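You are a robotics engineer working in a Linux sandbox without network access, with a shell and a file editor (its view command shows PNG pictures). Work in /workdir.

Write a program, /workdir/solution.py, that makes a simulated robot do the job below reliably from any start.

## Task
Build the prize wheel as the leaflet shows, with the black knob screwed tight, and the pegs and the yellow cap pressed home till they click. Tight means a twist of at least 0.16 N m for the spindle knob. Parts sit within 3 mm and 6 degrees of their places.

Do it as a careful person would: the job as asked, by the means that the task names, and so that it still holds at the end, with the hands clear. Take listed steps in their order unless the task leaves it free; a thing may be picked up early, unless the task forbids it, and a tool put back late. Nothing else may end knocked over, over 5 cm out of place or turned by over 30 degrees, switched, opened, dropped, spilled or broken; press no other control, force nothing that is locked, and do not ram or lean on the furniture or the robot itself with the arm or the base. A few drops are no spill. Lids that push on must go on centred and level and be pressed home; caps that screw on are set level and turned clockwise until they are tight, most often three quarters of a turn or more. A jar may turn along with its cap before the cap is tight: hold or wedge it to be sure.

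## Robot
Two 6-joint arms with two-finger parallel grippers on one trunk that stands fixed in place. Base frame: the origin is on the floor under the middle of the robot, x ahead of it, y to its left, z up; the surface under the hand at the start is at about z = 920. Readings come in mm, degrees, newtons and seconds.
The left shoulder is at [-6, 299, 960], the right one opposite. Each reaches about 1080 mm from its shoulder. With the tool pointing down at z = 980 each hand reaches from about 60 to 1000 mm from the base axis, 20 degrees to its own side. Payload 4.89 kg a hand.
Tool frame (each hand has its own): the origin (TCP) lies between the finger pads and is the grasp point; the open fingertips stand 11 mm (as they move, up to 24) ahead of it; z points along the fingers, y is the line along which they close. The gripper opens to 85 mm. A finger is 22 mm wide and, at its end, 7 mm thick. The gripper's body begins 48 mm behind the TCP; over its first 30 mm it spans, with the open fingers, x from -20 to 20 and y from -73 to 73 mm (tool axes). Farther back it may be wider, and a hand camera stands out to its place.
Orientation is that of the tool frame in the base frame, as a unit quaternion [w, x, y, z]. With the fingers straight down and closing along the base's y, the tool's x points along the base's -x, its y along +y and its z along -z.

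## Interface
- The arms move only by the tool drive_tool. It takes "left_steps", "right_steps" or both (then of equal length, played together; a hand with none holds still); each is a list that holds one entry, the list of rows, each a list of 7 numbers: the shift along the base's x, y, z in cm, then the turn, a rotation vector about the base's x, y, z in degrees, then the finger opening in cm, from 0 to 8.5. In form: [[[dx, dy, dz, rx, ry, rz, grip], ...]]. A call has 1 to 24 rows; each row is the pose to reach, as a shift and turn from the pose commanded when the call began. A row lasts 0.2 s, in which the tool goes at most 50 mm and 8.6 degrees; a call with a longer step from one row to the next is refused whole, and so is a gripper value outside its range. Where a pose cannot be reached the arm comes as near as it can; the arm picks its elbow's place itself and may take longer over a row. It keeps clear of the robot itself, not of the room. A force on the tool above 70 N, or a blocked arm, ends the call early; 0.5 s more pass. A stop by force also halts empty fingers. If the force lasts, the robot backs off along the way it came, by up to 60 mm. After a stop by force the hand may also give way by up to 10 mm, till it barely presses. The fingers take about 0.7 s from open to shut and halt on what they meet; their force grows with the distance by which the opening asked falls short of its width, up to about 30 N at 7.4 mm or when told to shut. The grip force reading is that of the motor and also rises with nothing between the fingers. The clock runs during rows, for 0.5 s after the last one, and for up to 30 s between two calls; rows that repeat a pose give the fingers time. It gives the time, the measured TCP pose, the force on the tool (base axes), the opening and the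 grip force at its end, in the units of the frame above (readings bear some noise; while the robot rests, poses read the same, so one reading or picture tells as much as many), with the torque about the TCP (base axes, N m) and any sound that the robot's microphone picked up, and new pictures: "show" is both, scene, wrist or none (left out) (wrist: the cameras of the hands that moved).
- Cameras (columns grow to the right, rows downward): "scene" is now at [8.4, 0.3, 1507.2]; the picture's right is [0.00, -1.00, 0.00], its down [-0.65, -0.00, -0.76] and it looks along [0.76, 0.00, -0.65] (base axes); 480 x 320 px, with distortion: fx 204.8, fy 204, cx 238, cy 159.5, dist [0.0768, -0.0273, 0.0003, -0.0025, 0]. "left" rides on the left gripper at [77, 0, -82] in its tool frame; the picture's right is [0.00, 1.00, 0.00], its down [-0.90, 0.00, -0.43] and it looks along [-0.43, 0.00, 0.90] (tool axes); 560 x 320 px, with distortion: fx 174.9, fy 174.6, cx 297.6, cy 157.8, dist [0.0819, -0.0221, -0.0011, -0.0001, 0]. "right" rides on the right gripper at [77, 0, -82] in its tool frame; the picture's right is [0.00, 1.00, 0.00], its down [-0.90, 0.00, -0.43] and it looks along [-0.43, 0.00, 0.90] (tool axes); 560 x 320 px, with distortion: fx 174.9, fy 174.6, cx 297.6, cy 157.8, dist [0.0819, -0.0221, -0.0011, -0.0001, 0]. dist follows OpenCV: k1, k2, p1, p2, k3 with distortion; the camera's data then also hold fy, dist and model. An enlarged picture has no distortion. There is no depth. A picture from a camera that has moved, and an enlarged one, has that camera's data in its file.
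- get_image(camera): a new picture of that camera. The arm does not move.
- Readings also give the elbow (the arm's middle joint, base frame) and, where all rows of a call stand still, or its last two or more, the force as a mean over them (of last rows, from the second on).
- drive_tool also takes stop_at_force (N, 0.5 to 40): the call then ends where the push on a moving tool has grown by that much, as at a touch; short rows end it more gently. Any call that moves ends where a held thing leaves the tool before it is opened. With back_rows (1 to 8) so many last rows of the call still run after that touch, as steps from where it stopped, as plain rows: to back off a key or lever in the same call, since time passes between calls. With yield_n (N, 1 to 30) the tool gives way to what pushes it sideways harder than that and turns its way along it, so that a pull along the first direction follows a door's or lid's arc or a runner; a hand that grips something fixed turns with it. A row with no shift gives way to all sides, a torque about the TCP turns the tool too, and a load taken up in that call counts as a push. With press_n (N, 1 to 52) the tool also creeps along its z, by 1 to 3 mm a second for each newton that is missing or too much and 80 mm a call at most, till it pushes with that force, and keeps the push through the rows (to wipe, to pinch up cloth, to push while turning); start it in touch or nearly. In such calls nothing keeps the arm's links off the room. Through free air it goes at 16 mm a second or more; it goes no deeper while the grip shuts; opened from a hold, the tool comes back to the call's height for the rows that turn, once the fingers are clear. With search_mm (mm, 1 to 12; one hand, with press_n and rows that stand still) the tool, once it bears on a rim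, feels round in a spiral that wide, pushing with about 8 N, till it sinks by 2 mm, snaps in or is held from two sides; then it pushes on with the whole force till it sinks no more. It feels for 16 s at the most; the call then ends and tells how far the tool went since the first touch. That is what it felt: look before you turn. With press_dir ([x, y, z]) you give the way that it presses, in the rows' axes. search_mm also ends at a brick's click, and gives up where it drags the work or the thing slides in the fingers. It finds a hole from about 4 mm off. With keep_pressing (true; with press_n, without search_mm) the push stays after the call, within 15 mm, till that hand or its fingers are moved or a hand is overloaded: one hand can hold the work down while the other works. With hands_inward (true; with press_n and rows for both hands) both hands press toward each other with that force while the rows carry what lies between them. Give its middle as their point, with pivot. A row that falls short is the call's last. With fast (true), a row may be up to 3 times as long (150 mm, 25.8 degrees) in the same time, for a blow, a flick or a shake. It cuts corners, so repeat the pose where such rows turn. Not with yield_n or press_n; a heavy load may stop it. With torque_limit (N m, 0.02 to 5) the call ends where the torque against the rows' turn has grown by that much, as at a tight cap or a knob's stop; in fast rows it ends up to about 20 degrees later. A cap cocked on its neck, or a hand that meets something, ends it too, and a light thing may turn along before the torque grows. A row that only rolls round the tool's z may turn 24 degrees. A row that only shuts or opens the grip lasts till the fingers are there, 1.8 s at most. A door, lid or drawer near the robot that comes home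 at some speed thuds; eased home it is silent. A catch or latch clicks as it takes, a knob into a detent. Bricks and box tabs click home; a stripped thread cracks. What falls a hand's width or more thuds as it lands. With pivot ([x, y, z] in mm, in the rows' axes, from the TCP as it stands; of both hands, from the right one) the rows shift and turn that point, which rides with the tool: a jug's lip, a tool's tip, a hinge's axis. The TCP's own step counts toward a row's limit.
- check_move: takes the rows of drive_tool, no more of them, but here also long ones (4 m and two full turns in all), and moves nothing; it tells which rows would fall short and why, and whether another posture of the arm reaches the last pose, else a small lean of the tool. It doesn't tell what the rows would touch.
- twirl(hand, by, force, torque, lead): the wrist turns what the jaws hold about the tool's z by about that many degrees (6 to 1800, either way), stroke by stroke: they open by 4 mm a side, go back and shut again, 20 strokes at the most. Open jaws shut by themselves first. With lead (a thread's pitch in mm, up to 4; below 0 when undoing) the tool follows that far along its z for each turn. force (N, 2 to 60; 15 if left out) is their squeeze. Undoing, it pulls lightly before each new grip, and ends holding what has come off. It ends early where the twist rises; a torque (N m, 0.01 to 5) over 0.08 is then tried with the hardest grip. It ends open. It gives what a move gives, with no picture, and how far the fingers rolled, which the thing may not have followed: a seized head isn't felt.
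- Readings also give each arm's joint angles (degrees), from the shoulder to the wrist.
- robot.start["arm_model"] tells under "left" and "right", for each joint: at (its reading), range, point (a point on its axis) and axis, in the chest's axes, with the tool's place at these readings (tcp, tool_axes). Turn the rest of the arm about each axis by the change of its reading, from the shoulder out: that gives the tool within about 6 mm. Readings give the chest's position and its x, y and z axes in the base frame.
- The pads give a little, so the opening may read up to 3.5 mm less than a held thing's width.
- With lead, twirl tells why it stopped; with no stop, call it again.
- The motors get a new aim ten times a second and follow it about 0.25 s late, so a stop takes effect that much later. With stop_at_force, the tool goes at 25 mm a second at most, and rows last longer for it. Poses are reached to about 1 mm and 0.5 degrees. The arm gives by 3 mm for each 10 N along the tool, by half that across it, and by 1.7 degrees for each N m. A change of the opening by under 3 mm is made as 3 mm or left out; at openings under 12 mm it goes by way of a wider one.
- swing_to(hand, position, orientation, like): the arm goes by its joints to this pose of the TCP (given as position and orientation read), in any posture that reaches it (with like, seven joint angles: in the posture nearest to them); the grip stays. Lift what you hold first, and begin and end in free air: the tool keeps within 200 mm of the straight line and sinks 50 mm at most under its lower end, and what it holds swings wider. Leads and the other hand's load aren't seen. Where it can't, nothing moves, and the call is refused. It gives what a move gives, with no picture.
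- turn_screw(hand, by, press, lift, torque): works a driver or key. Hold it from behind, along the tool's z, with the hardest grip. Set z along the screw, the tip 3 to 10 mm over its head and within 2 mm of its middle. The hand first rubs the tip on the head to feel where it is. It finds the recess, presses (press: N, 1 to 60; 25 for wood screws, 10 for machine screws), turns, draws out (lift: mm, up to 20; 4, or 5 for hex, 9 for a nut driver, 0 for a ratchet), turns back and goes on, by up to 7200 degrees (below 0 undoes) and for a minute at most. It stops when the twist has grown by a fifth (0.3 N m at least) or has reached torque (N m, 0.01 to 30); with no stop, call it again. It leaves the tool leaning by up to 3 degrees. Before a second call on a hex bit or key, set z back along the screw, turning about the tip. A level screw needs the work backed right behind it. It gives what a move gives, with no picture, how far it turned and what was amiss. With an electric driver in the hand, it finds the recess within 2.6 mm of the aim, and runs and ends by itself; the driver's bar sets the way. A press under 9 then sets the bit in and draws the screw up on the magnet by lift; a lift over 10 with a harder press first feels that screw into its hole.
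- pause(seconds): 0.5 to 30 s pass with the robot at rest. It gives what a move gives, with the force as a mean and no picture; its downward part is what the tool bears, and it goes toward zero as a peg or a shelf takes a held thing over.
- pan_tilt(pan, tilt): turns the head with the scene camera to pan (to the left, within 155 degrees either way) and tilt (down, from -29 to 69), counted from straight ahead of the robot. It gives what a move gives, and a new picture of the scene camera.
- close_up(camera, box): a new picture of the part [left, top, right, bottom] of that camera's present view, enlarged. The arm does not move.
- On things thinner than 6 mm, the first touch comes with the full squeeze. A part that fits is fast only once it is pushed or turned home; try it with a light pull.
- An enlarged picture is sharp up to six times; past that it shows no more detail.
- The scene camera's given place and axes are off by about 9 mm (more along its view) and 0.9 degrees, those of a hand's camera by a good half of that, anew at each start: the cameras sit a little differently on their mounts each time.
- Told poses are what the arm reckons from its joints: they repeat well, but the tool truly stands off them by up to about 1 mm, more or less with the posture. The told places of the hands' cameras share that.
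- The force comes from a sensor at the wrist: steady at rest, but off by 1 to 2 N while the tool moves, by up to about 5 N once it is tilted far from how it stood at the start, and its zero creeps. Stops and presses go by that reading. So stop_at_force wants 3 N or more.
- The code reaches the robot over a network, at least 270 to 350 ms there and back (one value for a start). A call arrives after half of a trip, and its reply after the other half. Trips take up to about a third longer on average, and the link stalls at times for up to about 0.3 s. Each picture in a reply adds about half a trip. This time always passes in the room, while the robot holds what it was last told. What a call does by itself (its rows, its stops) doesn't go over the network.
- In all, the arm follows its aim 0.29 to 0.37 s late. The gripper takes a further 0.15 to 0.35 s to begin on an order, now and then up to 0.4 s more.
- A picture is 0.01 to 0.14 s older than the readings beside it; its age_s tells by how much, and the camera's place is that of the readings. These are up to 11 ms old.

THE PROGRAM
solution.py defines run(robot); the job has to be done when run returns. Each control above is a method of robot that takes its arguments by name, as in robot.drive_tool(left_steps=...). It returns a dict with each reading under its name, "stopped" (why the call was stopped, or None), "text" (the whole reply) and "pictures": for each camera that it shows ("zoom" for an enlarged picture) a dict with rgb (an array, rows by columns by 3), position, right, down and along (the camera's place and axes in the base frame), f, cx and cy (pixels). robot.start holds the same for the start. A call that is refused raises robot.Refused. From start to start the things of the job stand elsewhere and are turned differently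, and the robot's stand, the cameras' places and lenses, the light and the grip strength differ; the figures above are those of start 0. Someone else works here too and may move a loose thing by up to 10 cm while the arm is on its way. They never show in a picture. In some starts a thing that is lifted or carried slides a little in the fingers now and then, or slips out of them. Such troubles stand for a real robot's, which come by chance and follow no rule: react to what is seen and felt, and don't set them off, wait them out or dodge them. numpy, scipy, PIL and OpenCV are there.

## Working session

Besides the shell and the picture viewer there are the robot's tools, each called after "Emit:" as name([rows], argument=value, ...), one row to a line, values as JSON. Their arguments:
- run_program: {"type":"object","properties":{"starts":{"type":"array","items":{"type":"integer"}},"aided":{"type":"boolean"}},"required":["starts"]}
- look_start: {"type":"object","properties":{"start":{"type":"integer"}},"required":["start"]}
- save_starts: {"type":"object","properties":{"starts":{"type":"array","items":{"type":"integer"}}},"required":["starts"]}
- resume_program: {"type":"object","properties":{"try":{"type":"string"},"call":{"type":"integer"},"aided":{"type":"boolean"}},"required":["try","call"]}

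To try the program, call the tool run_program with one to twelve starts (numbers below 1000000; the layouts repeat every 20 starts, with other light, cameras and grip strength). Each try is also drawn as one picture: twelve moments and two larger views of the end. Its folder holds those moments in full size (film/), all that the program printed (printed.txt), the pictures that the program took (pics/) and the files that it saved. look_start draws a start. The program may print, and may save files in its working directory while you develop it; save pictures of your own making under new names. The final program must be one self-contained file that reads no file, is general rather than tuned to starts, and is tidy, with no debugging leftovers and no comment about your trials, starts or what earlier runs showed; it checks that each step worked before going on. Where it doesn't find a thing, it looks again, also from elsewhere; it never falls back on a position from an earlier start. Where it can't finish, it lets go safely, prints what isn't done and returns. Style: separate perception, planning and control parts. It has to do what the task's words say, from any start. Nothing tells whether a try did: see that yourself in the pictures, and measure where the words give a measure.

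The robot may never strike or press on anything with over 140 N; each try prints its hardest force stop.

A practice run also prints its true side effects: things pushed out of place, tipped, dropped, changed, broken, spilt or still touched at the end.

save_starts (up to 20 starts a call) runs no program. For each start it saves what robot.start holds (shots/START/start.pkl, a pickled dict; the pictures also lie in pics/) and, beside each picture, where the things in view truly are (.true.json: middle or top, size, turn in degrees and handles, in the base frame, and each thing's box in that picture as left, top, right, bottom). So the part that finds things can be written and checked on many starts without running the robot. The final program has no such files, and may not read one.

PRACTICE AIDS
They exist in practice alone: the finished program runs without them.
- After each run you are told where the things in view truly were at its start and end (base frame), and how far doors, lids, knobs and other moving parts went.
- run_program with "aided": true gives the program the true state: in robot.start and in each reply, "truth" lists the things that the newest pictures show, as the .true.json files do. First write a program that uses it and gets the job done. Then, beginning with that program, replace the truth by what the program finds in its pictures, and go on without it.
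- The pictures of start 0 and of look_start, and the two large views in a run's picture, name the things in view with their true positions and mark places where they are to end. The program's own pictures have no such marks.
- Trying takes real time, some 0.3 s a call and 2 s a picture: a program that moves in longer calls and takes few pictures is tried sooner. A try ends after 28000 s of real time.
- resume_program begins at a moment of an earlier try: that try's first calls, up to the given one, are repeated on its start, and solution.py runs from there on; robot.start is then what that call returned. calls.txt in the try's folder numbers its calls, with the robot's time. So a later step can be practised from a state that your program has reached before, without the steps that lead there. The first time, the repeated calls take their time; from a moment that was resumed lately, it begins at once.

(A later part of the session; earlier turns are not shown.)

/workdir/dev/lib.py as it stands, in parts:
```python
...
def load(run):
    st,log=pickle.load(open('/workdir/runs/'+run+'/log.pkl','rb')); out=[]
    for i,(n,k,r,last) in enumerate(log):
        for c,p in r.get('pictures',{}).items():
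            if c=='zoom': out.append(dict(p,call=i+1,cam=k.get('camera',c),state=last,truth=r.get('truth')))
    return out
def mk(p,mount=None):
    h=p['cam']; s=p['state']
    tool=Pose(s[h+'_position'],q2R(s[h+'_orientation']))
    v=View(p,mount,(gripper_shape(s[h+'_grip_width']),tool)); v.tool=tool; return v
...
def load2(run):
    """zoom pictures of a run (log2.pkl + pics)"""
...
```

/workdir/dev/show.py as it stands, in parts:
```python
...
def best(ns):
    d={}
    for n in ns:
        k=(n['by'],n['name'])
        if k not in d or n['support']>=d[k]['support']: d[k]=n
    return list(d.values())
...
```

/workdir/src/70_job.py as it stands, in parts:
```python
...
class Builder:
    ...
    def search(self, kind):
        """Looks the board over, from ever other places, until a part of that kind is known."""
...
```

```bash
cd /workdir; awk '$1>=150 && $1<=190' runs/013_start3/trace.txt | cut -c1-180 | sed 's/the force on the tool changed.*/STOP/; s/_run_code\///; s/_run_module_as_main\///'; tail -5 runs/013_start3/printed.txt; ls runs/013_start3
```

```text
150 pick/approach/travel l t 311.4 p [598.3, -57.4, 1021.7] F [-0.4, 0.0, 0.4] Mz 0.02 w 26.8   
151 pic 29 left pick/approach
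151   > notice post(757,-56,938)0.65 cap(672,-143,938)0.62 knob(617,-28,938)0.90 peg(597,-157,938)0.71 peg(597,-108,938)0.70 peg(597,-58,938)0.76 peg(542,-108,938)0.75 peg(542,-58,
152 pic 30 left pick/approach
152    fit fit_resting peg pic 30 [597.91 -57.81 938.55] [ 0.7 -0.6  0. ] d [ 0.25 -0.02  0.  ] 0.97
153 pick l t 316.0 p [598.0, -58.4, 1000.6] F [0.2, 0.3, 0.0] Mz 0.01 w 26.8   
154 pick l t 318.0 p [597.7, -58.6, 976.5] F [-0.4, 0.1, 0.8] Mz 0.01 w 26.8 {'stop_at_force': 5.0}  
155 pick/set_opening l t 319.5 p [597.7, -58.5, 976.8] F [0.0, -0.2, 0.2] Mz 0.01 w 12.8   
156 pick l t 321.1 p [597.4, -58.5, 1000.1] F [-0.1, 0.0, -0.6] Mz 0.01 w 12.8   
157 insert/aim/travel l t 325.1 p [651.6, 135.7, 1039.3] F [-0.1, 0.0, 0.1] Mz 0.01 w 12.8   
158 pic 31 left insert/aim
158    fit fit_held peg pic 31 [ 651.61  137.05 1001.06] [  0.6  -1.  -60.3] d [-0.01  1.12  0.02] 0.86
158    fit fit_held peg pic 31 [ 640.55  138.9  1001.81] [ -2.7  11.4 -60.1] d [-1.89  0.47  0.53] 0.52
158    fit fit_entry wheel pic 31 [592.82 102.19 970.55] [ 0.   0.  -0.4] d [0.14 0.04 0.  ] 0.98
158   > aim (array([651.94, 135.79, 971.55]), -60.4, 'held', array([-0.31,  1.08, 38.24]))
159 insert l t 327.1 p [653.0, 134.3, 1021.5] F [-0.3, -0.1, 0.0] Mz 0.01 w 12.8   
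160 insert/settle l t 328.3 p [653.0, 134.4, 1021.7] F [-0.4, -0.1, 0.0] Mz 0.01 w 12.8   
161 insert/settle l t 329.5 p [653.0, 134.4, 1021.7] F [-0.4, 0.0, 0.0] Mz 0.01 w 12.8   
161   > gap 11.92
162 insert/click_in/lower l t 332.2 p [652.3, 135.2, 1014.7] F [0.2, -0.1, 1.0] Mz 0.02 w 12.8 {'stop_at_force': 6.0} STOP
163 click_in/push/press l t 334.1 p [652.5, 134.9, 1014.0] F [-0.9, -0.1, 8.2] Mz 0.01 w 12.8 {'press_n': 8.0}  
163   > gap 6.67
164 insert/unload l t 335.2 p [652.6, 134.8, 1014.2] F [-0.3, 0.3, 2.6] Mz 0.01 w 12.8   
165 insert l t 336.5 p [652.6, 134.7, 1029.0] F [-0.4, -0.1, -0.4] Mz 0.0 w 12.8   
166 insert/aim/travel l t 337.8 p [652.7, 133.9, 1038.8] F [0.0, -0.5, -0.1] Mz 0.01 w 12.8   
167 pic 32 left insert/aim
167    fit fit_held peg pic 32 [ 651.75  135.67 1000.58] [  0.6  -0.2 -60.3] d [-0.24  0.09 -0.  ] 0.86
167    fit fit_held peg pic 32 [ 651.75  135.67 1000.58] [  0.6  -0.2 -60.3] d [ 0.25 -0.04 -0.01] 0.86
167    fit fit_entry wheel pic 32 [592.81 103.   970.55] [ 0.   0.  -0.4] d [0.13 0.05 0.  ] 1.0
167   > aim (array([651.93, 136.61, 971.55]), -60.4, 'held', array([-0.05,  1.11, 38.26]))
168 insert l t 339.8 p [652.7, 135.0, 1021.4] F [0.1, -0.4, 0.3] Mz 0.01 w 12.8   
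169 insert/settle l t 340.9 p [653.8, 135.0, 1022.8] F [-0.1, -0.2, 0.4] Mz 0.0 w 12.8   
170 insert/settle l t 342.1 p [652.8, 135.0, 1021.5] F [-0.4, -0.1, 0.7] Mz 0.01 w 12.8   
170   > gap 11.72
171 insert/click_in/lower l t 344.7 p [652.6, 135.3, 1014.6] F [0.2, -0.2, 1.3] Mz 0.02 w 12.8 {'stop_at_force': 6.0} STOP
172 click_in/push/press l t 346.5 p [652.6, 135.1, 1014.3] F [-0.3, -0.3, 8.2] Mz 0.01 w 12.8 {'press_n': 8.0}  
172   > gap 6.77
173 insert/unload l t 347.6 p [652.7, 135.1, 1014.4] F [0.2, -0.2, 3.1] Mz 0.01 w 12.8   
174 insert l t 349.1 p [653.7, 135.0, 1028.8] F [-0.4, -0.1, -0.5] Mz 0.0 w 12.8   
175 insert/aim/travel l t 350.2 p [652.4, 135.4, 1039.3] F [0.2, -0.3, -0.8] Mz 0.0 w 12.8   
176 pic 33 left insert/aim
176    fit fit_held peg pic 33 [ 651.45  136.6  1001.07] [ -0.2  -0.2 -60.3] d [ 0.29 -0.15 -0.  ] 0.87
176    fit fit_held peg pic 33 [ 651.45  136.6  1001.07] [ -0.2  -0.2 -60.3] d [-0.19 -0.01 -0.  ] 0.87
176    fit fit_entry wheel pic 33 [592.63 103.31 970.55] [ 0.   0.  -0.4] d [-0.05 -0.04  0.  ] 0.79
176   > aim (array([651.75, 136.92, 971.55]), -60.4, 'held', array([-0.37,  1.04, 38.25]))
177 insert l t 352.4 p [652.6, 135.2, 1021.3] F [-0.1, -0.5, 0.8] Mz 0.01 w 12.8   
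178 insert/settle l t 353.5 p [652.6, 136.1, 1022.5] F [-0.3, 0.0, 0.1] Mz 0.01 w 12.8   
179 insert/settle l t 354.6 p [652.6, 135.8, 1021.4] F [-0.5, 0.0, 0.6] Mz 0.01 w 12.8   
179   > gap 11.63
180 insert/click_in/lower l t 357.1 p [652.7, 135.8, 1016.8] F [-0.2, -0.7, 1.3] Mz 0.0 w 12.8 {'stop_at_force': 6.0} STOP
181 click_in/push/press l t 358.8 p [652.8, 135.5, 1016.6] F [-0.9, -1.1, 8.1] Mz 0.0 w 12.8 {'press_n': 8.0}  
181   > gap 9.07
182 insert/unload l t 359.9 p [652.9, 135.5, 1016.8] F [-0.4, -0.7, 2.7] Mz 0.0 w 12.8   
183 insert l t 361.4 p [652.9, 135.4, 1028.3] F [0.2, -0.3, -0.2] Mz 0.0 w 12.8   
184 insert/aim/travel l t 362.5 p [652.7, 134.5, 1038.8] F [-0.7, 0.2, -0.4] Mz 0.0 w 12.8   
185 pic 34 left insert/aim
185    fit fit_held peg pic 34 [ 651.7   136.03 1000.58] [  0.4   0.1 -60.3] d [-0.03 -0.05 -0.  ] 0.79
185    fit fit_held peg pic 34 [ 651.7   136.03 1000.58] [  0.4   0.1 -60.3] d [-0.03 -0.05 -0.  ] 0.79
185    fit fit_entry wheel pic 34 [592.8  101.31 970.55] [ 0.   0.  -0.4] d [ 0.12 -0.04  0.  ] 0.79
185   > aim (array([651.92, 134.92, 971.55]), -60.4, 'held', array([-0.36,  0.99, 38.25]))
186 insert l t 364.5 p [652.5, 133.2, 1022.4] F [0.7, -0.2, 0.1] Mz 0.02 w 12.8   
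187 insert/settle l t 365.7 p [653.7, 134.6, 1021.3] F [-0.2, -0.6, -0.2] Mz 0.01 w 12.8   
188 insert/settle l t 366.9 p [652.5, 133.3, 1022.4] F [0.2, -0.2, -0.2] Mz -0.01 w 12.8   
188   > gap 12.63
189 insert/click_in/lower l t 369.5 p [653.2, 133.0, 1014.4] F [0.2, 0.7, 0.3] Mz 0.01 w 12.8 {'stop_at_force': 6.0} STOP
190 click_in/push/press l t 371.3 p [653.2, 132.9, 1013.9] F [-0.5, 0.4, 8.0] Mz -0.01 w 12.8 {'press_n': 8.0}  
190   > gap 6.59
Setback: the peg won't go in.
Setback: the peg won't go in.
Setback: the peg won't go in.
Stopped: the peg won't go in. Not done: peg, peg, peg, peg, peg, peg, post, arrow, cap
t 623.1
calls.txt
film
film.png
log2.pkl
pics
printed.txt
solution.py
trace.txt
```

```bash
cd /workdir/dev; python show.py 013_start3 31 32 33 34 --k=1.6 --cols=2 --crop=0.6; cat > t5.py <<'E'
from show import *
for run in sys.argv[1:]:
    st,P,log,notes=load2(run)
    for i,p in enumerate(P):
        ns=[n for n in notes if n['pic']==i and n['by'] in('fit_held','fit_entry')]
        if not ns: continue
        v=mk(p)
        if i>45: break
        ns=best(ns)
        tr={t['name']:t for t in p['truth']} if isinstance(p['truth'],list) else p['truth']
        if i==10: print(p['truth'])
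        print(i,'tool',v.tool.p,[(n['name'],n['pose'][0].round(1)) for n in ns])
E
python t5.py 013_start3 | cut -c1-2500 | head -30
```

```text
[{'name': 'brass bearing', 'centre': [593.0, 103.0, 1067.0], 'size': [30.0, 30.0, 20.0], 'yaw': -105.0, 'tilt': 0, 'foot_top_z': [1057.0, 1077.0]}, {'name': 'painted wheel', 'centre': [608.0, 307.0, 954.0], 'size': [160.0, 160.0, 28.0], 'yaw': -90.0, 'tilt': 0, 'foot_top_z': [940.0, 968.0]}, {'name': 'hub plate', 'centre': [778.0, 352.0, 952.0], 'size': [44.0, 44.0, 8.0], 'yaw': -90.0, 'tilt': 0, 'foot_top_z': [948.0, 956.0]}, {'name': 'pointer post', 'centre': [758.0, -58.0, 980.0], 'size': [12.0, 12.0, 80.0], 'yaw': -90.0, 'tilt': 0, 'foot_top_z': [940.0, 1020.0]}, {'name': 'pointer arrow', 'centre': [754.0, -138.0, 953.0], 'size': [24.0, 62.0, 10.0], 'yaw': -90.0, 'tilt': 0, 'foot_top_z': [948.0, 958.0]}, {'name': 'wheel peg', 'centre': [543.0, -58.0, 956.0], 'size': [13.0, 13.0, 32.0], 'yaw': -90.0, 'tilt': 0, 'foot_top_z': [940.0, 972.0]}, {'name': 'wheel peg', 'centre': [543.0, -108.0, 956.0], 'size': [13.0, 13.0, 32.0], 'yaw': -90.0, 'tilt': 0, 'foot_top_z': [940.0, 972.0]}, {'name': 'wheel peg', 'centre': [543.0, -158.0, 956.0], 'size': [13.0, 13.0, 32.0], 'yaw': -90.0, 'tilt': 0, 'foot_top_z': [940.0, 972.0]}, {'name': 'wheel peg', 'centre': [598.0, -58.0, 956.0], 'size': [13.0, 13.0, 32.0], 'yaw': -90.0, 'tilt': 0, 'foot_top_z': [940.0, 972.0]}, {'name': 'wheel peg', 'centre': [598.0, -108.0, 956.0], 'size': [13.0, 13.0, 32.0], 'yaw': -90.0, 'tilt': 0, 'foot_top_z': [940.0, 972.0]}, {'name': 'wheel peg', 'centre': [598.0, -158.0, 956.0], 'size': [13.0, 13.0, 32.0], 'yaw': -90.0, 'tilt': 0, 'foot_top_z': [940.0, 972.0]}, {'name': 'spindle knob', 'centre': [673.0, -63.0, 951.0], 'size': [32.0, 32.0, 23.0], 'yaw': -90.0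, 'tilt': 0, 'foot_top_z': [940.0, 963.0]}, {'name': 'pointer cap', 'centre': [673.0, -143.0, 948.0], 'size': [18.0, 18.0, 17.0], 'yaw': -90.0, 'tilt': 0, 'foot_top_z': [940.0, 957.0]}, {'name': 'wheel plinth', 'centre': [622.0, 102.0, 980.0], 'size': [120.0, 178.0, 81.0], 'yaw': -90.0, 'tilt': 0, 'foot_top_z': [940.0, 1021.0]}, {'name': 'prize wheel board', 'centre': [668.0, 102.0, 939.0], 'size': [630.0, 340.0, 38.0], 'yaw': -90.0, 'tilt': 0, 'foot_top_z': [920.0, 958.0]}, {'name': 'prize wheel leaflet', 'centre': [946.0, 53.0, 1053.0], 'size': [420.0, 193.0, 265.0], 'yaw': -90.0, 'tilt': 0, 'foot_top_z': [920.0, 1185.0]}]
10 tool [ 593.2  101.9 1085.5] [('bearing', array([ 593.7,  103. , 1055.2])), ('plinth', array([593.6, 101.9, 938.6]))]
14 tool [ 592.1  102.1 1080.7] [('wheel', array([ 591.9,  103.3, 1044.7])), ('plinth', array([591. , 104.7, 938.6]))]
18 tool [ 592.3  101.9 1094.3] [('hub plate', array([ 592.4,  103.3, 1071.9])), ('plinth', array([593.8, 102. , 938.6]))]
24 tool [ 592.5  101.9 1088. ] [('knob', array([ 593.1,  102.5, 1059.1])), ('plinth', array([593.2, 101.8, 938.6]))]
25 tool [ 591.6  101.6 1087.2] [('knob', array([ 592.6,  102.2, 1058.4])), ('plinth', array([593.2, 102. , 938.6]))]
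26 tool [ 591.8  101.6 1087.1] [('knob', array([ 593.9,  102. , 1058.6])), ('plinth', array([593.3, 101.9, 938.6]))]
27 tool [ 590.4  101.6 1083.4] [('knob', array([ 592.1,  102.4, 1054.6])), ('plinth', array([593.3, 102.1, 938.6]))]
31 tool [ 651.6  135.7 1039.3] [('peg', array([ 651.6,  137. , 1001.1])), ('wheel', array([592.8, 102.2, 970.6]))]
32 tool [ 652.7  133.9 1038.8] [('peg', array([ 651.8,  135.7, 1000.6])), ('wheel', array([592.8, 103. , 970.6]))]
33 tool [ 652.4  135.4 1039.3] [('peg', array([ 651.5,  136.6, 1001.1])), ('wheel', array([592.6, 103.3, 970.6]))]
34 tool [ 652.7  134.5 1038.8] [('peg', array([ 651.7,  136. , 1000.6])), ('wheel', array([592.8, 101.3, 970.6]))]
35 tool [ 652.7  134.9 1038.9] [('peg', array([ 652.2,  135.9, 1000.7])), ('wheel', array([593. , 102.3, 970.6]))]
36 tool [ 653.1  134.8 1038.7] [('peg', array([ 651.8,  135.9, 1000.5])), ('wheel', array([592.8, 102.7, 970.6]))]
37 tool [ 653.3  135.  1038.5] [('peg', array([ 652.2,  136.5, 1000.3])), ('wheel', array([592.5, 103.2, 970.6]))]
38 tool [ 652.7  134.4 1038.8] [('peg', array([ 652.2,  135.8, 1000.6])), ('wheel', array([592.7, 103.1, 970.6]))]
39 tool [ 652.5  134.2 1038.6] [('peg', array([ 651.3,  135.6, 1000.4])), ('wheel', array([592.3, 103.8, 970.6]))]
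40 tool [ 653.6  133.7 1038.8] [('peg', array([ 652.1,  135.3, 1000.6])), ('wheel', array([591.7, 104.3, 970.6]))]
41 tool [ 653.5  134.5 1039.1] [('peg', array([ 652.1,  135.9, 1000.9])), ('wheel', array([591.6, 104.4, 970.6]))]
42 tool [ 652.9  133.8 1039.5] [('peg', array([ 651. ,  135.6, 1001.3])), ('wheel', array([591.3, 104.6, 970.6]))]
43 tool [ 653.9  134.1 1039.2] [('peg', array([ 652.5,  135.7, 1001. ])), ('wheel', array([591.5, 105.2, 970.6]))]
44 tool [ 652.4  134.3 1038.7] [('peg', array([ 651.4,  135.3, 1000.5])), ('wheel', array([593.3, 102.3, 970.6]))]
45 tool [ 653.2  134.1 1039.1] [('peg', array([ 651.8,  135.1, 1000.9])), ('wheel', array([592.6, 101.8, 970.6]))]
```

View /workdir/a.png

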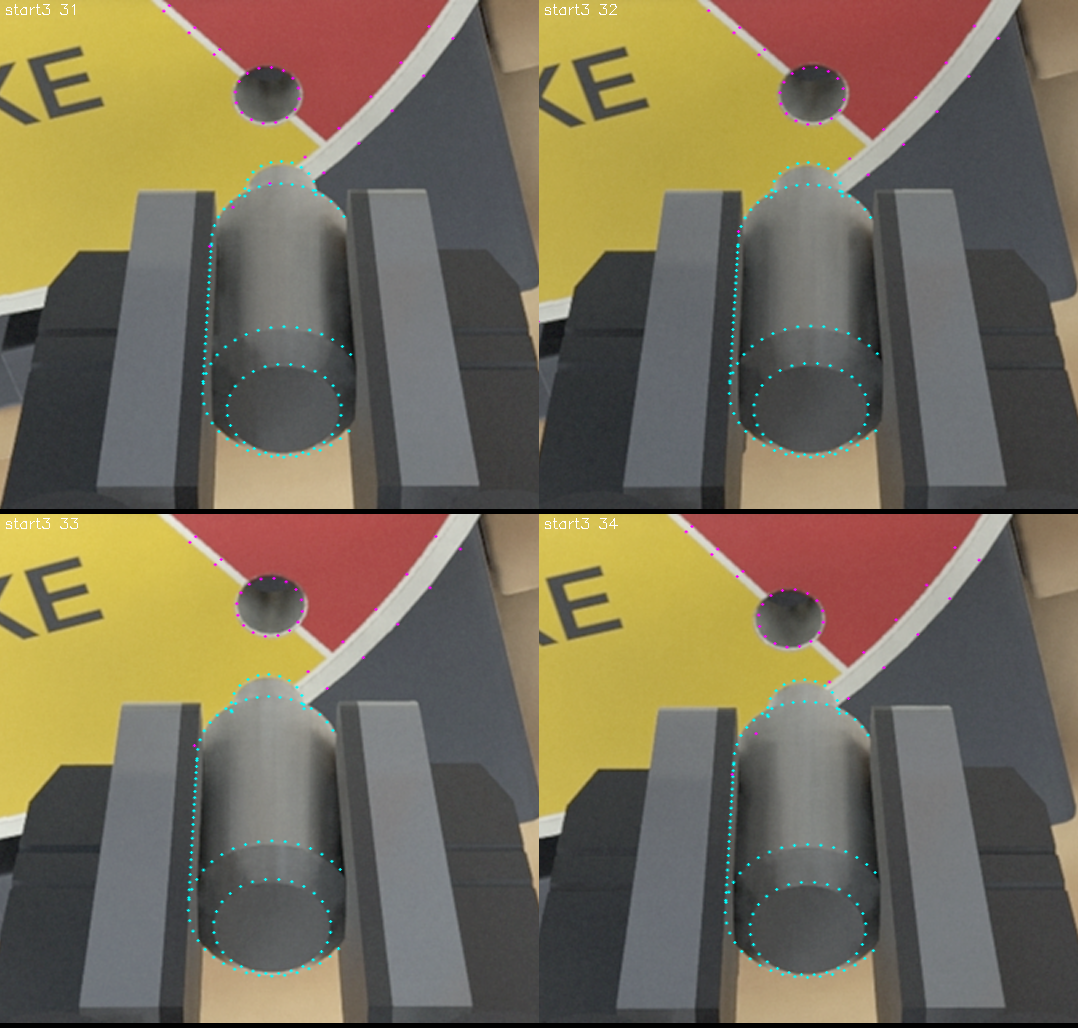

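```bash
cd /workdir/dev; cat > t6.py <<'E'
import re,sys,numpy as np
for run in sys.argv[1:]:
    L=open('/workdir/runs/%s/trace.txt'%run).read().split('\n'); tool=None
    def vec(s): return np.array([float(x) for x in re.split('[ ,]+',s.strip())])
    for l in L:
        m=re.search(r' p \[(.*?)\] F \[(.*?)\]',l)
        if m: tool=vec(m[1]); F=vec(m[2])
        if 'pic' in l and 'aim' in l: t0=tool; best=-1
        m=re.search(r'fit_held peg pic \d+ \[(.*?)\].* ([\d.]+)$',l)
        if m and float(m[2])>best+0.05: best=float(m[2]); peg=vec(m[1])
        m=re.search(r'> aim \(array\(\[(.*?)\]',l)
        if m: seat=vec(m[1])
        if 'click_in/lower' in l: low=tool; 
        if 'click_in/push' in l: pr=tool; Fp=F; flag=True
        m=re.search(r'> gap (.*)',l)
        if m and 'flag' in globals() and flag:
            flag=False; o=(peg+low-t0-seat); o2=(peg+pr-t0-seat)
            print(l.split()[0],'low',o.round(1),'%.2f'%np.hypot(*o[:2]),'pressed',o2[:2].round(1),'F',Fp,'gap',m[1])
E
python t6.py 013_start3 013_start6; python - <<'E'
import pickle
st,log,notes=pickle.load(open('/workdir/runs/013_start3/log2.pkl','rb'))
for i in (158,159,160,161,162): print(log[i][1],log[i][2]['text'][:900],'\n')
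E
```

```text
163 low [0.4 0.8 4.9] 0.85 pressed [0.6 0.5] F [-0.9 -0.1  8.2] gap 6.67
172 low [-0.3  0.5  4.8] 0.54 pressed [-0.3  0.3] F [-0.3 -0.3  8.2] gap 6.77
181 low [0.  0.1 7. ] 0.08 pressed [ 0.1 -0.2] F [-0.9 -1.1  8.1] gap 9.07
190 low [ 0.3 -0.4  4.6] 0.48 pressed [ 0.3 -0.5] F [-0.5  0.4  8. ] gap 6.59
199 low [ 1.1 -1.1  4.9] 1.55 pressed [ 1.2 -0.9] F [-0.4 -0.2  7.5] gap 6.52
208 low [-0.5 -0.2  5. ] 0.52 pressed [-0.5 -0.4] F [-0.9 -0.3  7.6] gap 6.64
217 low [-0.3  0.1  4.5] 0.34 pressed [-0.2 -0.1] F [-0.7 -0.5  8.3] gap 6.58
226 low [ 0.4 -0.2  4.7] 0.45 pressed [ 0.7 -0.6] F [-0.8 -0.4  7.9] gap 6.57
235 low [ 0.2 -0.7  4.8] 0.73 pressed [ 0.2 -0.9] F [-0.5 -0.2  7.6] gap 6.79
243 low [ 0.1 -0.3  4.8] 0.33 pressed [-0.  -0.1] F [-1.7 -1.9  7. ] gap 6.29
251 low [0.1 0.  4.7] 0.06 pressed [ 0.2 -0.2] F [-1.3 -0.3  8.2] gap 6.66
259 low [-0.1 -0.1  4.8] 0.09 pressed [-0.2 -0.3] F [-0.8  0.1  6.7] gap 6.16
266 low [-0.2 -0.5  4.8] 0.55 pressed [-0.1 -0.6] F [-1.2 -0.3  7.9] gap 6.48
275 low [ 0.2 -0.3  6.9] 0.34 pressed [ 0.2 -0.7] F [-1.  -0.3  8.5] gap 9.13
282 low [ 0.1 -0.4  6.8] 0.44 pressed [ 0.1 -0.6] F [-0.5 -0.4  7.1] gap 8.43
291 low [-0.5  0.5  7.3] 0.71 pressed [-0.6  0.8] F [-1.5 -1.2  8.1] gap 9.28
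298 low [ 0.1 -0.4  6.8] 0.41 pressed [ 0.1 -0.6] F [-1.2 -0.2  7.8] gap 8.8
307 low [0.3 0.6 6.9] 0.69 pressed [0.3 0.4] F [-0.7 -0.2  6.8] gap 8.74
316 low [ 0.5 -1.2  6.7] 1.32 pressed [ 0.6 -1.4] F [-0.1 -0.5  6.7] gap 8.7
325 low [ 0.  -1.3  4.7] 1.28 pressed [ 0.  -1.1] F [-1.  -0.8  8. ] gap 6.44
334 low [0.1 0.2 6.8] 0.26 pressed [ 0.2 -0.1] F [-1.1  0.   8.6] gap 9.11
343 low [-0.6  0.2  6.9] 0.62 pressed [-0.5  0. ] F [-0.8  0.   6.9] gap 8.84
351 low [ 0.2 -0.7  6.8] 0.75 pressed [-0.1 -0.3] F [ 1.7 -0.6  6.1] gap 8.44
360 low [0.3 0.1 6.8] 0.31 pressed [ 0.4 -0.1] F [-0.6 -0.6  8.3] gap 8.94
369 low [-0.3 -0.2  7. ] 0.36 pressed [-0.2 -0.4] F [-1.2 -0.4  6.9] gap 8.75
147 low [ 1.  -1.1  4.8] 1.47 pressed [ 1.  -1.1] F [-0.7 -1.8  6.9] gap 6.5
154 low [ 0.7 -0.1  4.8] 0.75 pressed [ 0.8 -0.4] F [-0.1 -0.3  7.6] gap 6.54
163 low [0.2 0.4 4.8] 0.42 pressed [ 0.4 -0. ] F [ 0.1 -1.4  7.6] gap 6.8
172 low [0.2 0.4 4.9] 0.49 pressed [0.2 0.2] F [ 0.  -0.7  7.6] gap 7.07
179 low [0.6 0.1 5. ] 0.62 pressed [0.3 0.1] F [ 0.9 -0.5  8.1] gap 7.14
188 low [0.3 0.2 5.3] 0.40 pressed [ 0.5 -0.7] F [2.7 1.7 7.2] gap 6.75
196 low [ 0.5 -0.   4.8] 0.52 pressed [ 0.5 -0.2] F [-0.5 -0.5  8.4] gap 6.71
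205 low [-1.   0.5  6.9] 1.10 pressed [-1.   0.3] F [-1.2 -0.3  7.7] gap 8.93
214 low [-0.1 -0.1  6.9] 0.18 pressed [-0.  -0.3] F [-0.1  0.1  8.2] gap 9.15
223 low [-0.   0.3  6.5] 0.26 pressed [-0.   0.1] F [-0.1 -0.3  8.5] gap 8.9
230 low [0.4 0.5 4.5] 0.68 pressed [ 0.5 -0.1] F [0. 1. 8.] gap 6.51
239 low [-0.  -0.6  6.7] 0.64 pressed [-0.2 -0.3] F [-0.4 -0.1  7.7] gap 8.68
247 low [-0.5  0.1  6.8] 0.51 pressed [-0.5 -0.1] F [ 0.2 -1.   8.1] gap 8.99
256 low [ 0.1 -0.2  7. ] 0.24 pressed [ 0.2 -0.3] F [ 0.  -1.2  8. ] gap 9.29
265 low [ 0.7 -0.1  6.7] 0.75 pressed [ 0.7 -0.2] F [ 0.5 -1.2  8. ] gap 8.83
272 low [0.1 0.1 7. ] 0.19 pressed [0.1 0. ] F [ 0.  -0.9  7.9] gap 9.08
281 low [0.7 0.1 6.9] 0.74 pressed [0.7 0. ] F [-0.1 -0.7  8.2] gap 9.06
290 low [-0.2  1.3  6.8] 1.29 pressed [-0.2  1.2] F [0.8 0.  7.8] gap 8.71
299 low [-0.6  0.5  6.8] 0.76 pressed [0.  0.5] F [-0.6 -1.1  8. ] gap 8.91
308 low [-0.3 -0.7  6.7] 0.79 pressed [-0.3 -0.9] F [-0.5 -0.5  8.1] gap 8.92
315 low [ 0.1 -0.1  6.9] 0.15 pressed [ 0.1 -0.2] F [-0.1 -0.9  7.7] gap 8.81
322 low [-0.6  0.2  6.8] 0.58 pressed [ 0.2 -0.3] F [-1.6 -1.   8. ] gap 8.81
330 low [-0.2 -0.3  6.7] 0.36 pressed [-0.2 -0.4] F [ 0.1 -0.3  8. ] gap 8.78
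338 low [0.1 0.1 6.7] 0.16 pressed [ 0.1 -0.1] F [-0.1 -0.9  7.6] gap 8.62
347 low [-0.1 -0.3  7. ] 0.31 pressed [-0.1 -0.5] F [ 0.2 -0.9  9.7] gap 9.66
{'left_steps': [[[0.048422149083910425, -0.06390297627050927, -0.8586178964199689, 0.10572693403029919, 0.5736979095826475, -0.008236981638396585, 0.0], [0.09684429816783222, -0.12780595254101854, -1.7172357928399493, 0.21136543921416293, 1.1474121351297206, -0.016472079031295436, 0.0]]]} t: 327.1
left_position: [653.0, 134.3, 1021.5]
left_orientation: [-0.017, 0.133, 0.991, 0.002]
left_contact_force: [-0.3, -0.1, 0.0]
left_moment: [-0.01, -0.05, 0.01]
left_grip_width: 12.8
left_grip_force: 29.3
left_joint angles: [14.0, 23.5, 0.0, 78.6, 100.1, 90.0, -1.3]
left_elbow: [222.9, 372.0, 1349.9]
right_position: [444.8, -570.2, 1200.3]
right_orientation: [0.0, 0.001, 1.0, 0.002]
right_contact_force: [-0.1, 0.4, -0.1]
right_moment: [-0.05, -0.05, -0.03]
right_grip_width: 85.2
right_grip_force: 0.1
right_joint angles: [-40.3, -12.8, 0.0, 92.8, 79.8, 89.9, -40.2]
right_elbow: [-7.0, -354.1, 1373.9]
left joints allow a turn about the tool's z of: [170.0, -170.0]
chest position: [0.1, 0.0, 960.0]
chest axes: [[1.0, 0.0, 0.0], [0.0, 1.0, 0.0], [0.0, 0.0, 1.0]]
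head pan, tilt: [-0.1, 38.0] 

{'left_steps': [[[-0.03169582020459529, 0.016419204200767014, 0.02819159035265102, 0.05640768740782764, 0.08505721861804155, -0.06145073103765164, 0.0]]]} t: 328.3
left_position: [653.0, 134.4, 1021.7]
left_orientation: [-0.017, 0.133, 0.991, 0.002]
left_contact_force: [-0.4, -0.1, 0.0]
left_moment: [0.01, -0.05, 0.01]
left_grip_width: 12.8
left_grip_force: 29.7
left_joint angles: [14.0, 23.5, 0.0, 78.6, 100.1, 90.0, -1.3]
left_elbow: [222.9, 372.0, 1349.9]
right_position: [444.8, -570.2, 1200.3]
right_orientation: [-0.001, 0.001, 1.0, 0.002]
right_contact_force: [-0.3, 0.5, -0.5]
right_moment: [-0.07, -0.08, -0.03]
right_grip_width: 85.2
right_grip_force: 0.1
right_joint angles: [-40.3, -12.8, 0.0, 92.8, 79.8, 89.9, -40.2]
right_elbow: [-7.0, -354.1, 1373.9]
left joints allow a turn about the tool's z of: [170.0, -170.0]
chest position: [0.1, 0.0, 960.0]
chest axes: [[1.0, 0.0, 0.0], [0.0, 1.0, 0.0], [0.0, 0.0, 1.0]]
head pan, tilt: [-0.1, 38.0] 

{'left_steps': [[[-0.03169582020459529, 0.006419204200767581, 0.008191590352646471, 0.05640768740782764, 0.08505721861804155, -0.06145073103765164, 0.0]]]} t: 329.5
left_position: [653.0, 134.4, 1021.7]
left_orientation: [-0.017, 0.133, 0.991, 0.002]
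left_contact_force: [-0.4, 0.0, 0.0]
left_moment: [-0.02, -0.06, 0.01]
left_grip_width: 12.8
left_grip_force: 29.9
left_joint angles: [14.0, 23.5, 0.0, 78.6, 100.1, 90.0, -1.4]
left_elbow: [222.9, 372.0, 1349.9]
right_position: [444.8, -570.2, 1200.3]
right_orientation: [-0.001, 0.001, 1.0, 0.002]
right_contact_force: [-0.2, 0.6, -0.3]
right_moment: [-0.09, -0.05, -0.03]
right_grip_width: 85.2
right_grip_force: 0.0
right_joint angles: [-40.3, -12.8, 0.0, 92.8, 79.8, 89.9, -40.2]
right_elbow: [-7.0, -354.1, 1373.9]
left joints allow a turn about the tool's z of: [170.0, -170.0]
chest position: [0.1, 0.0, 960.0]
chest axes: [[1.0, 0.0, 0.0], [0.0, 1.0, 0.0], [0.0, 0.0, 1.0]]
head pan, tilt: [-0.1, 38.0] 

{'left_steps': [[[0.0, 0.0, -0.1364467007274243, -3.887154413740153e-16, 1.8962485772847673e-17, -1.6497979628819392e-14, 0.0], [0.0, 0.0, -0.2728934014548486, -3.887154413740153e-16, 1.8962485772847673e-17, -1.6497979628819392e-14, 0.0], [0.0, 0.0, -0.40934010218226147, -3.887154413740153e-16, 1.8962485772847673e-17, -1.6497979628819392e-14, 0.0], [0.0, 0.0, -0.5457868029096857, -3.887154413740153e-16, 1.8962485772847673e-17, -1.6497979628819392e-14, 0.0], [0.0, 0.0, -0.6822335036371101, -3.887154413740153e-16, 1.8962485772847673e-17, -1.6497979628819392e-14, 0.0], [0.0, 0.0, -0.8186802043645229, -3.887154413740153e-16, 1.8962485772847673e-17, -1.6497979628819392e-14, 0.0], [0.0, 0.0, -0.9551269050919473, -3.887154413740153e-16, 1.8962485772847673e-17, -1.6497979628819392e-14, 0.0], [0.0, 0.0, -1.0915736058193715, -3.887154413740153e-16, 1.8962485772847673e-17, -1.6497979628819392e-14, 0.0]]], 'stop_at_force': 6.0} t: 332.2
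left_position: [652.3, 135.2, 1014.7]
left_orientation: [-0.017, 0.133, 0.991, 0.002]
left_contact_force: [0.2, -0.1, 1.0]
left_moment: [0.0, 0.0, 0.02]
left_grip_width: 12.8
left_grip_force: 30.3
left_joint angles: [13.9, 23.6, 0.0, 79.5, 101.1, 90.0, -1.4]
left_elbow: [224.0, 372.0, 1348.9]
right_position: [444.8, -570.2, 1200.3]
right_orientation: [0.0, 0.001, 1.0, 0.002]
right_contact_force: [0.0, 0.6, -0.5]
right_moment: [-0.08, -0.03, -0.02]
right_grip_width: 85.2
right_grip_force: 0.1
right_joint angles: [-40.3, -12.8, 0.0, 92.8, 79.8, 89.9, -40.2]
right_elbow: [-7.0, -354.1, 1373.9]
left joints allow a turn about the tool's z of: [170.0, -170.0]
chest position: [0.1, 0.0, 960.0]
chest axes: [[1.0, 0.0, 0.0], [0.0, 1.0, 0.0], [0.0, 0.0, 1.0]]
head pan, tilt: [-0.1, 38.0]
stopped in row 8 (left hand): the force on the tool changed by as much as was asked; the commanded pos 

{'left_steps': [[[0.0, 0.0, 0.0, 0.0, 0.0, 0.0, 0.0], [0.0, 0.0, 0.0, 0.0, 0.0, 0.0, 0.0], [0.0, 0.0, 0.0, 0.0, 0.0, 0.0, 0.0], [0.0, 0.0, 0.0, 0.0, 0.0, 0.0, 0.0]]], 'press_n': 8.0, 'press_dir': [0, 0, -1]} t: 334.1
left_position: [652.5, 134.9, 1014.0]
left_orientation: [-0.016, 0.133, 0.991, 0.002]
left_contact_force: [-0.9, -0.1, 8.2]
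left_mean force: [-0.77, 0.18, 6.72]
left_moment: [0.0, 0.0, 0.01]
left_grip_width: 12.8
left_grip_force: 29.3
left_joint angles: [13.9, 23.6, 0.0, 79.6, 101.4, 90.0, -1.4]
left_elbow: [224.0, 372.0, 1348.9]
right_position: [444.6, -570.3, 1200.3]
right_orientation: [0.0, 0.001, 1.0, 0.002]
right_contact_force: [0.0, 0.6, -0.4]
right_mean force: [-0.15, 0.5, -0.55]
right_moment: [-0.1, -0.04, -0.02]
right_grip_width: 85.2
right_grip_force: 0.1
right_joint angles: [-40.3, -12.8, 0.0, 92.8, 79.8, 89.9, -40.2]
right_elbow: [-7.0, -354.1, 1373.9]
left joints allow a turn about the tool's z of: [170.0, -170.0]
chest position: [-0.1, 0.0, 960.0]
chest axes: [[1.0, 0.0, 0.0002], [0.0, 1.0, 0.0], [-0.0002, 0.0, 1.0]]
head pan, tilt: [-0.1, 38.0] 
```

```bash
cd /workdir; sed -n '160,165p;179,183p' runs/013_start3/calls.txt | cut -c1-150; cat > solution.py <<'E'
import numpy as np
def run(robot):
    def show(tag,r): print(tag,r['left_position'],r['left_contact_force'],r['left_moment'],r.get('heard',''),'bottom %.2f'%(r['left_position'][2]+0.3*r['left_contact_force'][2]-38.24-971.55))
    show('start',robot.start)
    robot.close_up(camera='left',box=[230,130,370,210])
    for f in (12,16,22,30,40):
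        r=robot.drive_tool(left_steps=[[[0]*7]*5],press_n=f,press_dir=[0,0,-1]); show(f,r)
        if f in (16,40): robot.close_up(camera='left',box=[230,130,370,210])
E
```

```text
160 328.3 s drive_tool
161 329.5 s drive_tool
162 332.2 s drive_tool
163 334.1 s drive_tool
164 335.2 s drive_tool
165 336.5 s drive_tool
179 354.6 s drive_tool
180 357.1 s drive_tool
181 358.8 s drive_tool
182 359.9 s drive_tool
183 361.4 s drive_tool
```

Emit:
resume_program(try="013_start3", call=163)

```text
start 3: the program ran to its end; ended at 345 s after 8 calls; force stops 0; side effects: wheel disc is still touched; wheel peg3 is still touched; picture: runs/014_start3/film.png
truly, at the start (base frame, mm): brass bearing middle [778.0, 272.0, 950.0], turned -90.0 degrees; painted wheel middle [608.0, 307.0, 954.0], turned -90.0 degrees; hub plate middle [778.0, 352.0, 952.0], turned -90.0 degrees; pointer post middle [758.0, -58.0, 980.0], turned -90.0 degrees; pointer arrow middle [754.0, -138.0, 953.0], turned -90.0 degrees; wheel peg middle [543.0, -58.0, 956.0], turned -90.0 degrees; wheel peg middle [543.0, -108.0, 956.0], turned -90.0 degrees; wheel peg middle [543.0, -158.0, 956.0], turned -90.0 degrees; wheel peg middle [598.0, -58.0, 956.0], turned -90.0 degrees; wheel peg middle [598.0, -108.0, 956.0], turned -90.0 degrees; wheel peg middle [598.0, -158.0, 956.0], turned -90.0 degrees; spindle knob middle [673.0, -63.0, 951.0], turned -90.0 degrees; pointer cap middle [673.0, -143.0, 948.0], turned -90.0 degrees; wheel plinth middle [622.0, 102.0, 980.0], turned -90.0 degrees; prize wheel board middle [668.0, 102.0, 939.0], turned -90.0 degrees; measuring cup middle [639.0, 530.0, 950.0], turned 110.0 degrees
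truly, at the end (base frame, mm): brass bearing middle [592.0, 102.0, 962.0], turned -106.0 degrees; painted wheel middle [592.0, 102.0, 986.0], turned -90.0 degrees; hub plate middle [593.0, 102.0, 1004.0], turned -106.0 degrees; pointer post middle [758.0, -58.0, 980.0], turned -90.0 degrees; pointer arrow middle [754.0, -138.0, 953.0], turned -90.0 degrees; wheel peg middle [543.0, -58.0, 956.0], turned -90.0 degrees; wheel peg middle [543.0, -108.0, 956.0], turned -90.0 degrees; wheel peg middle [543.0, -158.0, 956.0], turned -90.0 degrees; wheel peg middle [652.0, 136.0, 987.0], turned -151.0 degrees; wheel peg middle [598.0, -108.0, 956.0], turned -90.0 degrees; wheel peg middle [598.0, -158.0, 956.0], turned -90.0 degrees; spindle knob middle [592.0, 102.0, 1021.0], turned -55.0 degrees; pointer cap middle [673.0, -143.0, 948.0], turned -90.0 degrees; wheel plinth middle [621.0, 102.0, 980.0], turned -90.0 degrees; prize wheel board middle [668.0, 102.0, 939.0], turned -90.0 degrees; prize wheel leaflet middle [946.0, 53.0, 1053.0], turned -90.0 degrees
start [652.3, 134.6, 1014.1] [-0.9, -0.1, 8.2] [0.0, 0.0, 0.01]  bottom 6.77
12 [652.4, 134.6, 1012.7] [-2.2, -1.3, 11.6] [-0.08, 0.02, 0.02]  bottom 6.39
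16 [652.6, 134.7, 1011.9] [-2.1, -1.2, 14.8] [-0.09, 0.11, 0.01]  bottom 6.55
22 [652.7, 134.6, 1007.8] [-2.8, -1.7, 21.0] [-0.07, 0.06, 0.01] snap bottom 4.31
30 [652.9, 134.3, 1005.6] [-1.3, -1.6, 27.5] [-0.04, -0.06, 0.04]  bottom 4.06
40 [652.8, 134.3, 1003.0] [-1.6, -0.1, 39.8] [-0.24, 0.23, 0.0]  bottom 5.15
```

Emit:
resume_program(try="013_start3", call=181)

```text
start 3: the program ran to its end; ended at 370 s after 8 calls; force stops 0; side effects: wheel peg3 is still touched; wheel peg3 does not stay where it was left; picture: runs/015_start3/film.png
truly, at the start (base frame, mm): brass bearing middle [778.0, 272.0, 950.0], turned -90.0 degrees; painted wheel middle [608.0, 307.0, 954.0], turned -90.0 degrees; hub plate middle [778.0, 352.0, 952.0], turned -90.0 degrees; pointer post middle [758.0, -58.0, 980.0], turned -90.0 degrees; pointer arrow middle [754.0, -138.0, 953.0], turned -90.0 degrees; wheel peg middle [543.0, -58.0, 956.0], turned -90.0 degrees; wheel peg middle [543.0, -108.0, 956.0], turned -90.0 degrees; wheel peg middle [543.0, -158.0, 956.0], turned -90.0 degrees; wheel peg middle [598.0, -58.0, 956.0], turned -90.0 degrees; wheel peg middle [598.0, -108.0, 956.0], turned -90.0 degrees; wheel peg middle [598.0, -158.0, 956.0], turned -90.0 degrees; spindle knob middle [673.0, -63.0, 951.0], turned -90.0 degrees; pointer cap middle [673.0, -143.0, 948.0], turned -90.0 degrees; wheel plinth middle [622.0, 102.0, 980.0], turned -90.0 degrees; prize wheel board middle [668.0, 102.0, 939.0], turned -90.0 degrees; measuring cup middle [639.0, 530.0, 950.0], turned 110.0 degrees
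truly, at the end (base frame, mm): painted wheel middle [592.0, 102.0, 986.0], turned -90.0 degrees; hub plate middle [593.0, 102.0, 1004.0], turned -105.0 degrees; pointer post middle [758.0, -58.0, 980.0], turned -90.0 degrees; pointer arrow middle [754.0, -138.0, 953.0], turned -90.0 degrees; wheel peg middle [543.0, -58.0, 956.0], turned -90.0 degrees; wheel peg middle [543.0, -108.0, 956.0], turned -90.0 degrees; wheel peg middle [543.0, -158.0, 956.0], turned -90.0 degrees; wheel peg middle [655.0, 136.0, 994.0], turned -151.0 degrees; wheel peg middle [598.0, -108.0, 956.0], turned -90.0 degrees; wheel peg middle [598.0, -158.0, 956.0], turned -90.0 degrees; spindle knob middle [592.0, 102.0, 1021.0], turned -55.0 degrees; pointer cap middle [673.0, -143.0, 948.0], turned -90.0 degrees; wheel plinth middle [621.0, 102.0, 980.0], turned -90.0 degrees; prize wheel board middle [668.0, 102.0, 939.0], turned -90.0 degrees; prize wheel leaflet middle [946.0, 53.0, 1053.0], turned -90.0 degrees; measuring cup middle [639.0, 530.0, 950.0], turned 110.0 degrees
start [652.8, 135.2, 1016.4] [-0.9, -1.1, 8.1] [0.08, 0.0, 0.0]  bottom 9.04
12 [653.1, 134.9, 1016.3] [-1.6, -2.1, 10.7] [0.03, 0.06, 0.02]  bottom 9.72
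16 [653.1, 135.0, 1016.2] [-2.3, -2.2, 14.6] [0.04, 0.08, 0.02]  bottom 10.79
22 [653.1, 135.0, 1015.9] [-0.7, -1.4, 21.0] [0.06, 0.09, 0.01]  bottom 12.41
30 [654.1, 134.8, 1014.1] [-0.7, -1.2, 28.4] [0.05, 0.04, 0.0]  bottom 12.83
40 [655.5, 135.0, 1006.1] [2.2, -1.0, 35.5] [0.2, 0.01, 0.0]  bottom 6.96
```

```bash
cd /workdir; cat > solution.py <<'E'
import numpy as np
np.set_printoptions(suppress=True,precision=1,floatmode='fixed',sign=' ')
def run(robot):
    cmd=np.array(robot.start['left_position'],float)
    def go(goal,n=1,rep=0,**k):
        nonlocal cmd
        goal=np.array(goal,float); d=goal-cmd
        rows=[[*(d*(i+1)/n/10),0,0,0,2.0] for i in range(n)]; rows+=rows[-1:]*rep
        r=robot.drive_tool(left_steps=[[list(map(float,x)) for x in rows]],**k); cmd=goal
        return np.array(r['left_position'])-cmd
    rng=np.random.default_rng(0); T=np.array([650,135,1080.])
    print('far',go(T+[0,0,18],12))
    print('A: fast down, wait, slow down')
    for i in range(6):
        a=go(T+[*rng.uniform(-1.5,1.5,2),18],2); b=go(T,2); c=go(T,1,4); d=go(T-[0,0,6],4); e=go(T-[0,0,10],3); print(a,b,c,d,e)
    print('B: slow all the way')
    for i in range(6):
        a=go(T+[*rng.uniform(-1.5,1.5,2),18],2); b=go(T,9); d=go(T-[0,0,6],4); print(a,b,d)
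    print('C: small steps')
    for ax in (0,1):
        go(T+[0,0,18],2); out=[go(T,9)]
        for s in (0.4,0.8,1.2,1.6,2.0,1.6,1.2,0.8,0.4,0,-0.4,-0.8):
            g=T.copy(); g[ax]+=s; out.append(go(g))
        print(*out)
    print('D: from the side')
    for side in ((6,0),(-6,0),(0,6),(0,-6),(6,6),(-6,-6)):
        a=go(T+[*side,18],2); b=go(T,9); d=go(T-[0,0,6],4); print(side,a,b,d)
E
```

```text
(no output)
```

Emit:
run_program(starts=[3])

```text
start 3: the program ran to its end; ended at 158 s after 95 calls; force stops 0; side effects: none; picture: runs/016_start3/film.png
truly, at the start (base frame, mm): brass bearing middle [778.0, 272.0, 950.0], turned -90.0 degrees; painted wheel middle [608.0, 307.0, 954.0], turned -90.0 degrees; hub plate middle [778.0, 352.0, 952.0], turned -90.0 degrees; pointer post middle [758.0, -58.0, 980.0], turned -90.0 degrees; pointer arrow middle [754.0, -138.0, 953.0], turned -90.0 degrees; wheel peg middle [543.0, -58.0, 956.0], turned -90.0 degrees; wheel peg middle [543.0, -108.0, 956.0], turned -90.0 degrees; wheel peg middle [543.0, -158.0, 956.0], turned -90.0 degrees; wheel peg middle [598.0, -58.0, 956.0], turned -90.0 degrees; wheel peg middle [598.0, -108.0, 956.0], turned -90.0 degrees; wheel peg middle [598.0, -158.0, 956.0], turned -90.0 degrees; spindle knob middle [673.0, -63.0, 951.0], turned -90.0 degrees; pointer cap middle [673.0, -143.0, 948.0], turned -90.0 degrees; wheel plinth middle [622.0, 102.0, 980.0], turned -90.0 degrees; prize wheel board middle [668.0, 102.0, 939.0], turned -90.0 degrees; measuring cup middle [639.0, 530.0, 950.0], turned 110.0 degrees
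truly, at the end (base frame, mm): brass bearing middle [778.0, 272.0, 950.0], turned -90.0 degrees; painted wheel middle [608.0, 307.0, 954.0], turned -90.0 degrees; hub plate middle [778.0, 352.0, 952.0], turned -90.0 degrees; pointer post middle [758.0, -58.0, 980.0], turned -90.0 degrees; pointer arrow middle [754.0, -138.0, 953.0], turned -90.0 degrees; wheel peg middle [543.0, -58.0, 956.0], turned -90.0 degrees; wheel peg middle [543.0, -108.0, 956.0], turned -90.0 degrees; wheel peg middle [543.0, -158.0, 956.0], turned -90.0 degrees; wheel peg middle [598.0, -58.0, 956.0], turned -90.0 degrees; wheel peg middle [598.0, -108.0, 956.0], turned -90.0 degrees; wheel peg middle [598.0, -158.0, 956.0], turned -90.0 degrees; spindle knob middle [673.0, -63.0, 951.0], turned -90.0 degrees; pointer cap middle [673.0, -143.0, 948.0], turned -90.0 degrees; wheel plinth middle [622.0, 102.0, 980.0], turned -90.0 degrees; prize wheel board middle [668.0, 102.0, 939.0], turned -90.0 degrees; prize wheel leaflet middle [946.0, 53.0, 1053.0], turned -90.0 degrees
far [-0.3 -0.4 -0.6]
A: fast down, wait, slow down
[-0.6 -0.2 -0.4] [-0.3 -0.2 -0.5] [-0.2 -0.1 -0.1] [-0.5  0.1 -0.1] [ 0.0  0.0 -0.1]
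[ 0.3 -0.1 -0.4] [ 0.1  0.3  0.3] [-0.1  0.3  0.3] [-0.2  0.4 -0.2] [-0.4  0.4 -0.2]
[-0.4 -0.0  0.2] [-0.2 -0.1  0.3] [-0.2 -0.1  0.3] [-0.2  0.1 -0.3] [-0.1  0.0  0.1]
[ 0.1  0.6  0.0] [ 0.0  0.2 -0.1] [ 0.0  0.3 -0.1] [-0.2  0.3 -0.3] [ 0.0  0.4  0.0]
[ 0.7 -0.0 -0.1] [ 0.0 -0.2  0.0] [-0.1 -0.1  0.0] [-0.2  0.1 -0.3] [-0.2  0.1  0.0]
[-0.8 -0.0 -0.4] [ 0.3  0.5  0.0] [ 0.1  0.5  0.1] [-0.2  0.6 -0.1] [-0.1  0.6  0.3]
B: slow all the way
[ 0.1 -0.2 -0.5] [ 0.1 -0.5  0.4] [-0.6  0.4  0.1]
[-0.8  0.5 -0.4] [ 0.4  0.5  0.0] [-0.2  0.5  0.1]
[-0.9  0.3 -0.5] [ 0.1  0.2  0.0] [-0.3  0.3 -0.4]
[-0.6  0.6 -0.4] [-0.2 -0.1 -0.3] [-0.3  0.2 -0.6]
[-0.1  0.0 -0.1] [-0.3  0.0  0.2] [-0.5  0.1 -0.3]
[-0.6 -0.2 -0.2] [ 0.3  0.3  0.5] [ 0.1  0.3 -0.1]
C: small steps
[ 0.1  0.4  0.1] [-0.4  0.4  0.2] [ 0.1  0.4  0.4] [-0.3  0.4  0.4] [-0.7  0.4  0.4] [ 0.0  0.7  0.1] [ 0.3  0.6  0.2] [-0.3  0.5  0.1] [ 0.2  0.5  0.0] [-0.5  0.5  0.3] [-0.1  0.5  0.3] [ 0.3  0.5  0.3] [-0.2  0.1  0.4]
[ 0.0  0.0 -0.2] [ 0.0 -0.4 -0.2] [-0.1  0.4 -0.5] [-0.1 -0.1 -0.5] [-0.1 -0.5 -0.4] [-0.4  0.0 -0.3] [-0.4  0.3 -0.2] [ 0.0 -0.3  0.0] [ 0.0  0.1  0.0] [ 0.1 -0.3 -0.2] [ 0.1  0.1 -0.3] [ 0.1  0.6 -0.3] [ 0.0 -0.1  0.0]
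D: from the side
(6, 0) [ 0.0  0.0 -0.1] [-0.2 -0.7 -0.1] [ 0.4 -0.3 -0.4]
(-6, 0) [ 0.1  0.2  0.1] [-0.1 -0.1  0.1] [-0.4  0.0  0.0]
(0, 6) [-0.1 -0.2 -0.4] [-0.3 -0.1 -0.1] [-0.6  0.3 -0.2]
(0, -6) [-0.6 -0.1 -0.8] [ 0.2  0.0 -0.2] [-0.3 -0.1 -0.7]
(6, 6) [-0.2 -0.5 -0.7] [ 0.0  0.4  0.1] [-0.3 -0.1  0.1]
(-6, -6) [ 0.4  0.2 -0.1] [ 0.2  0.3 -0.2] [-0.2  0.5 -0.3]
```

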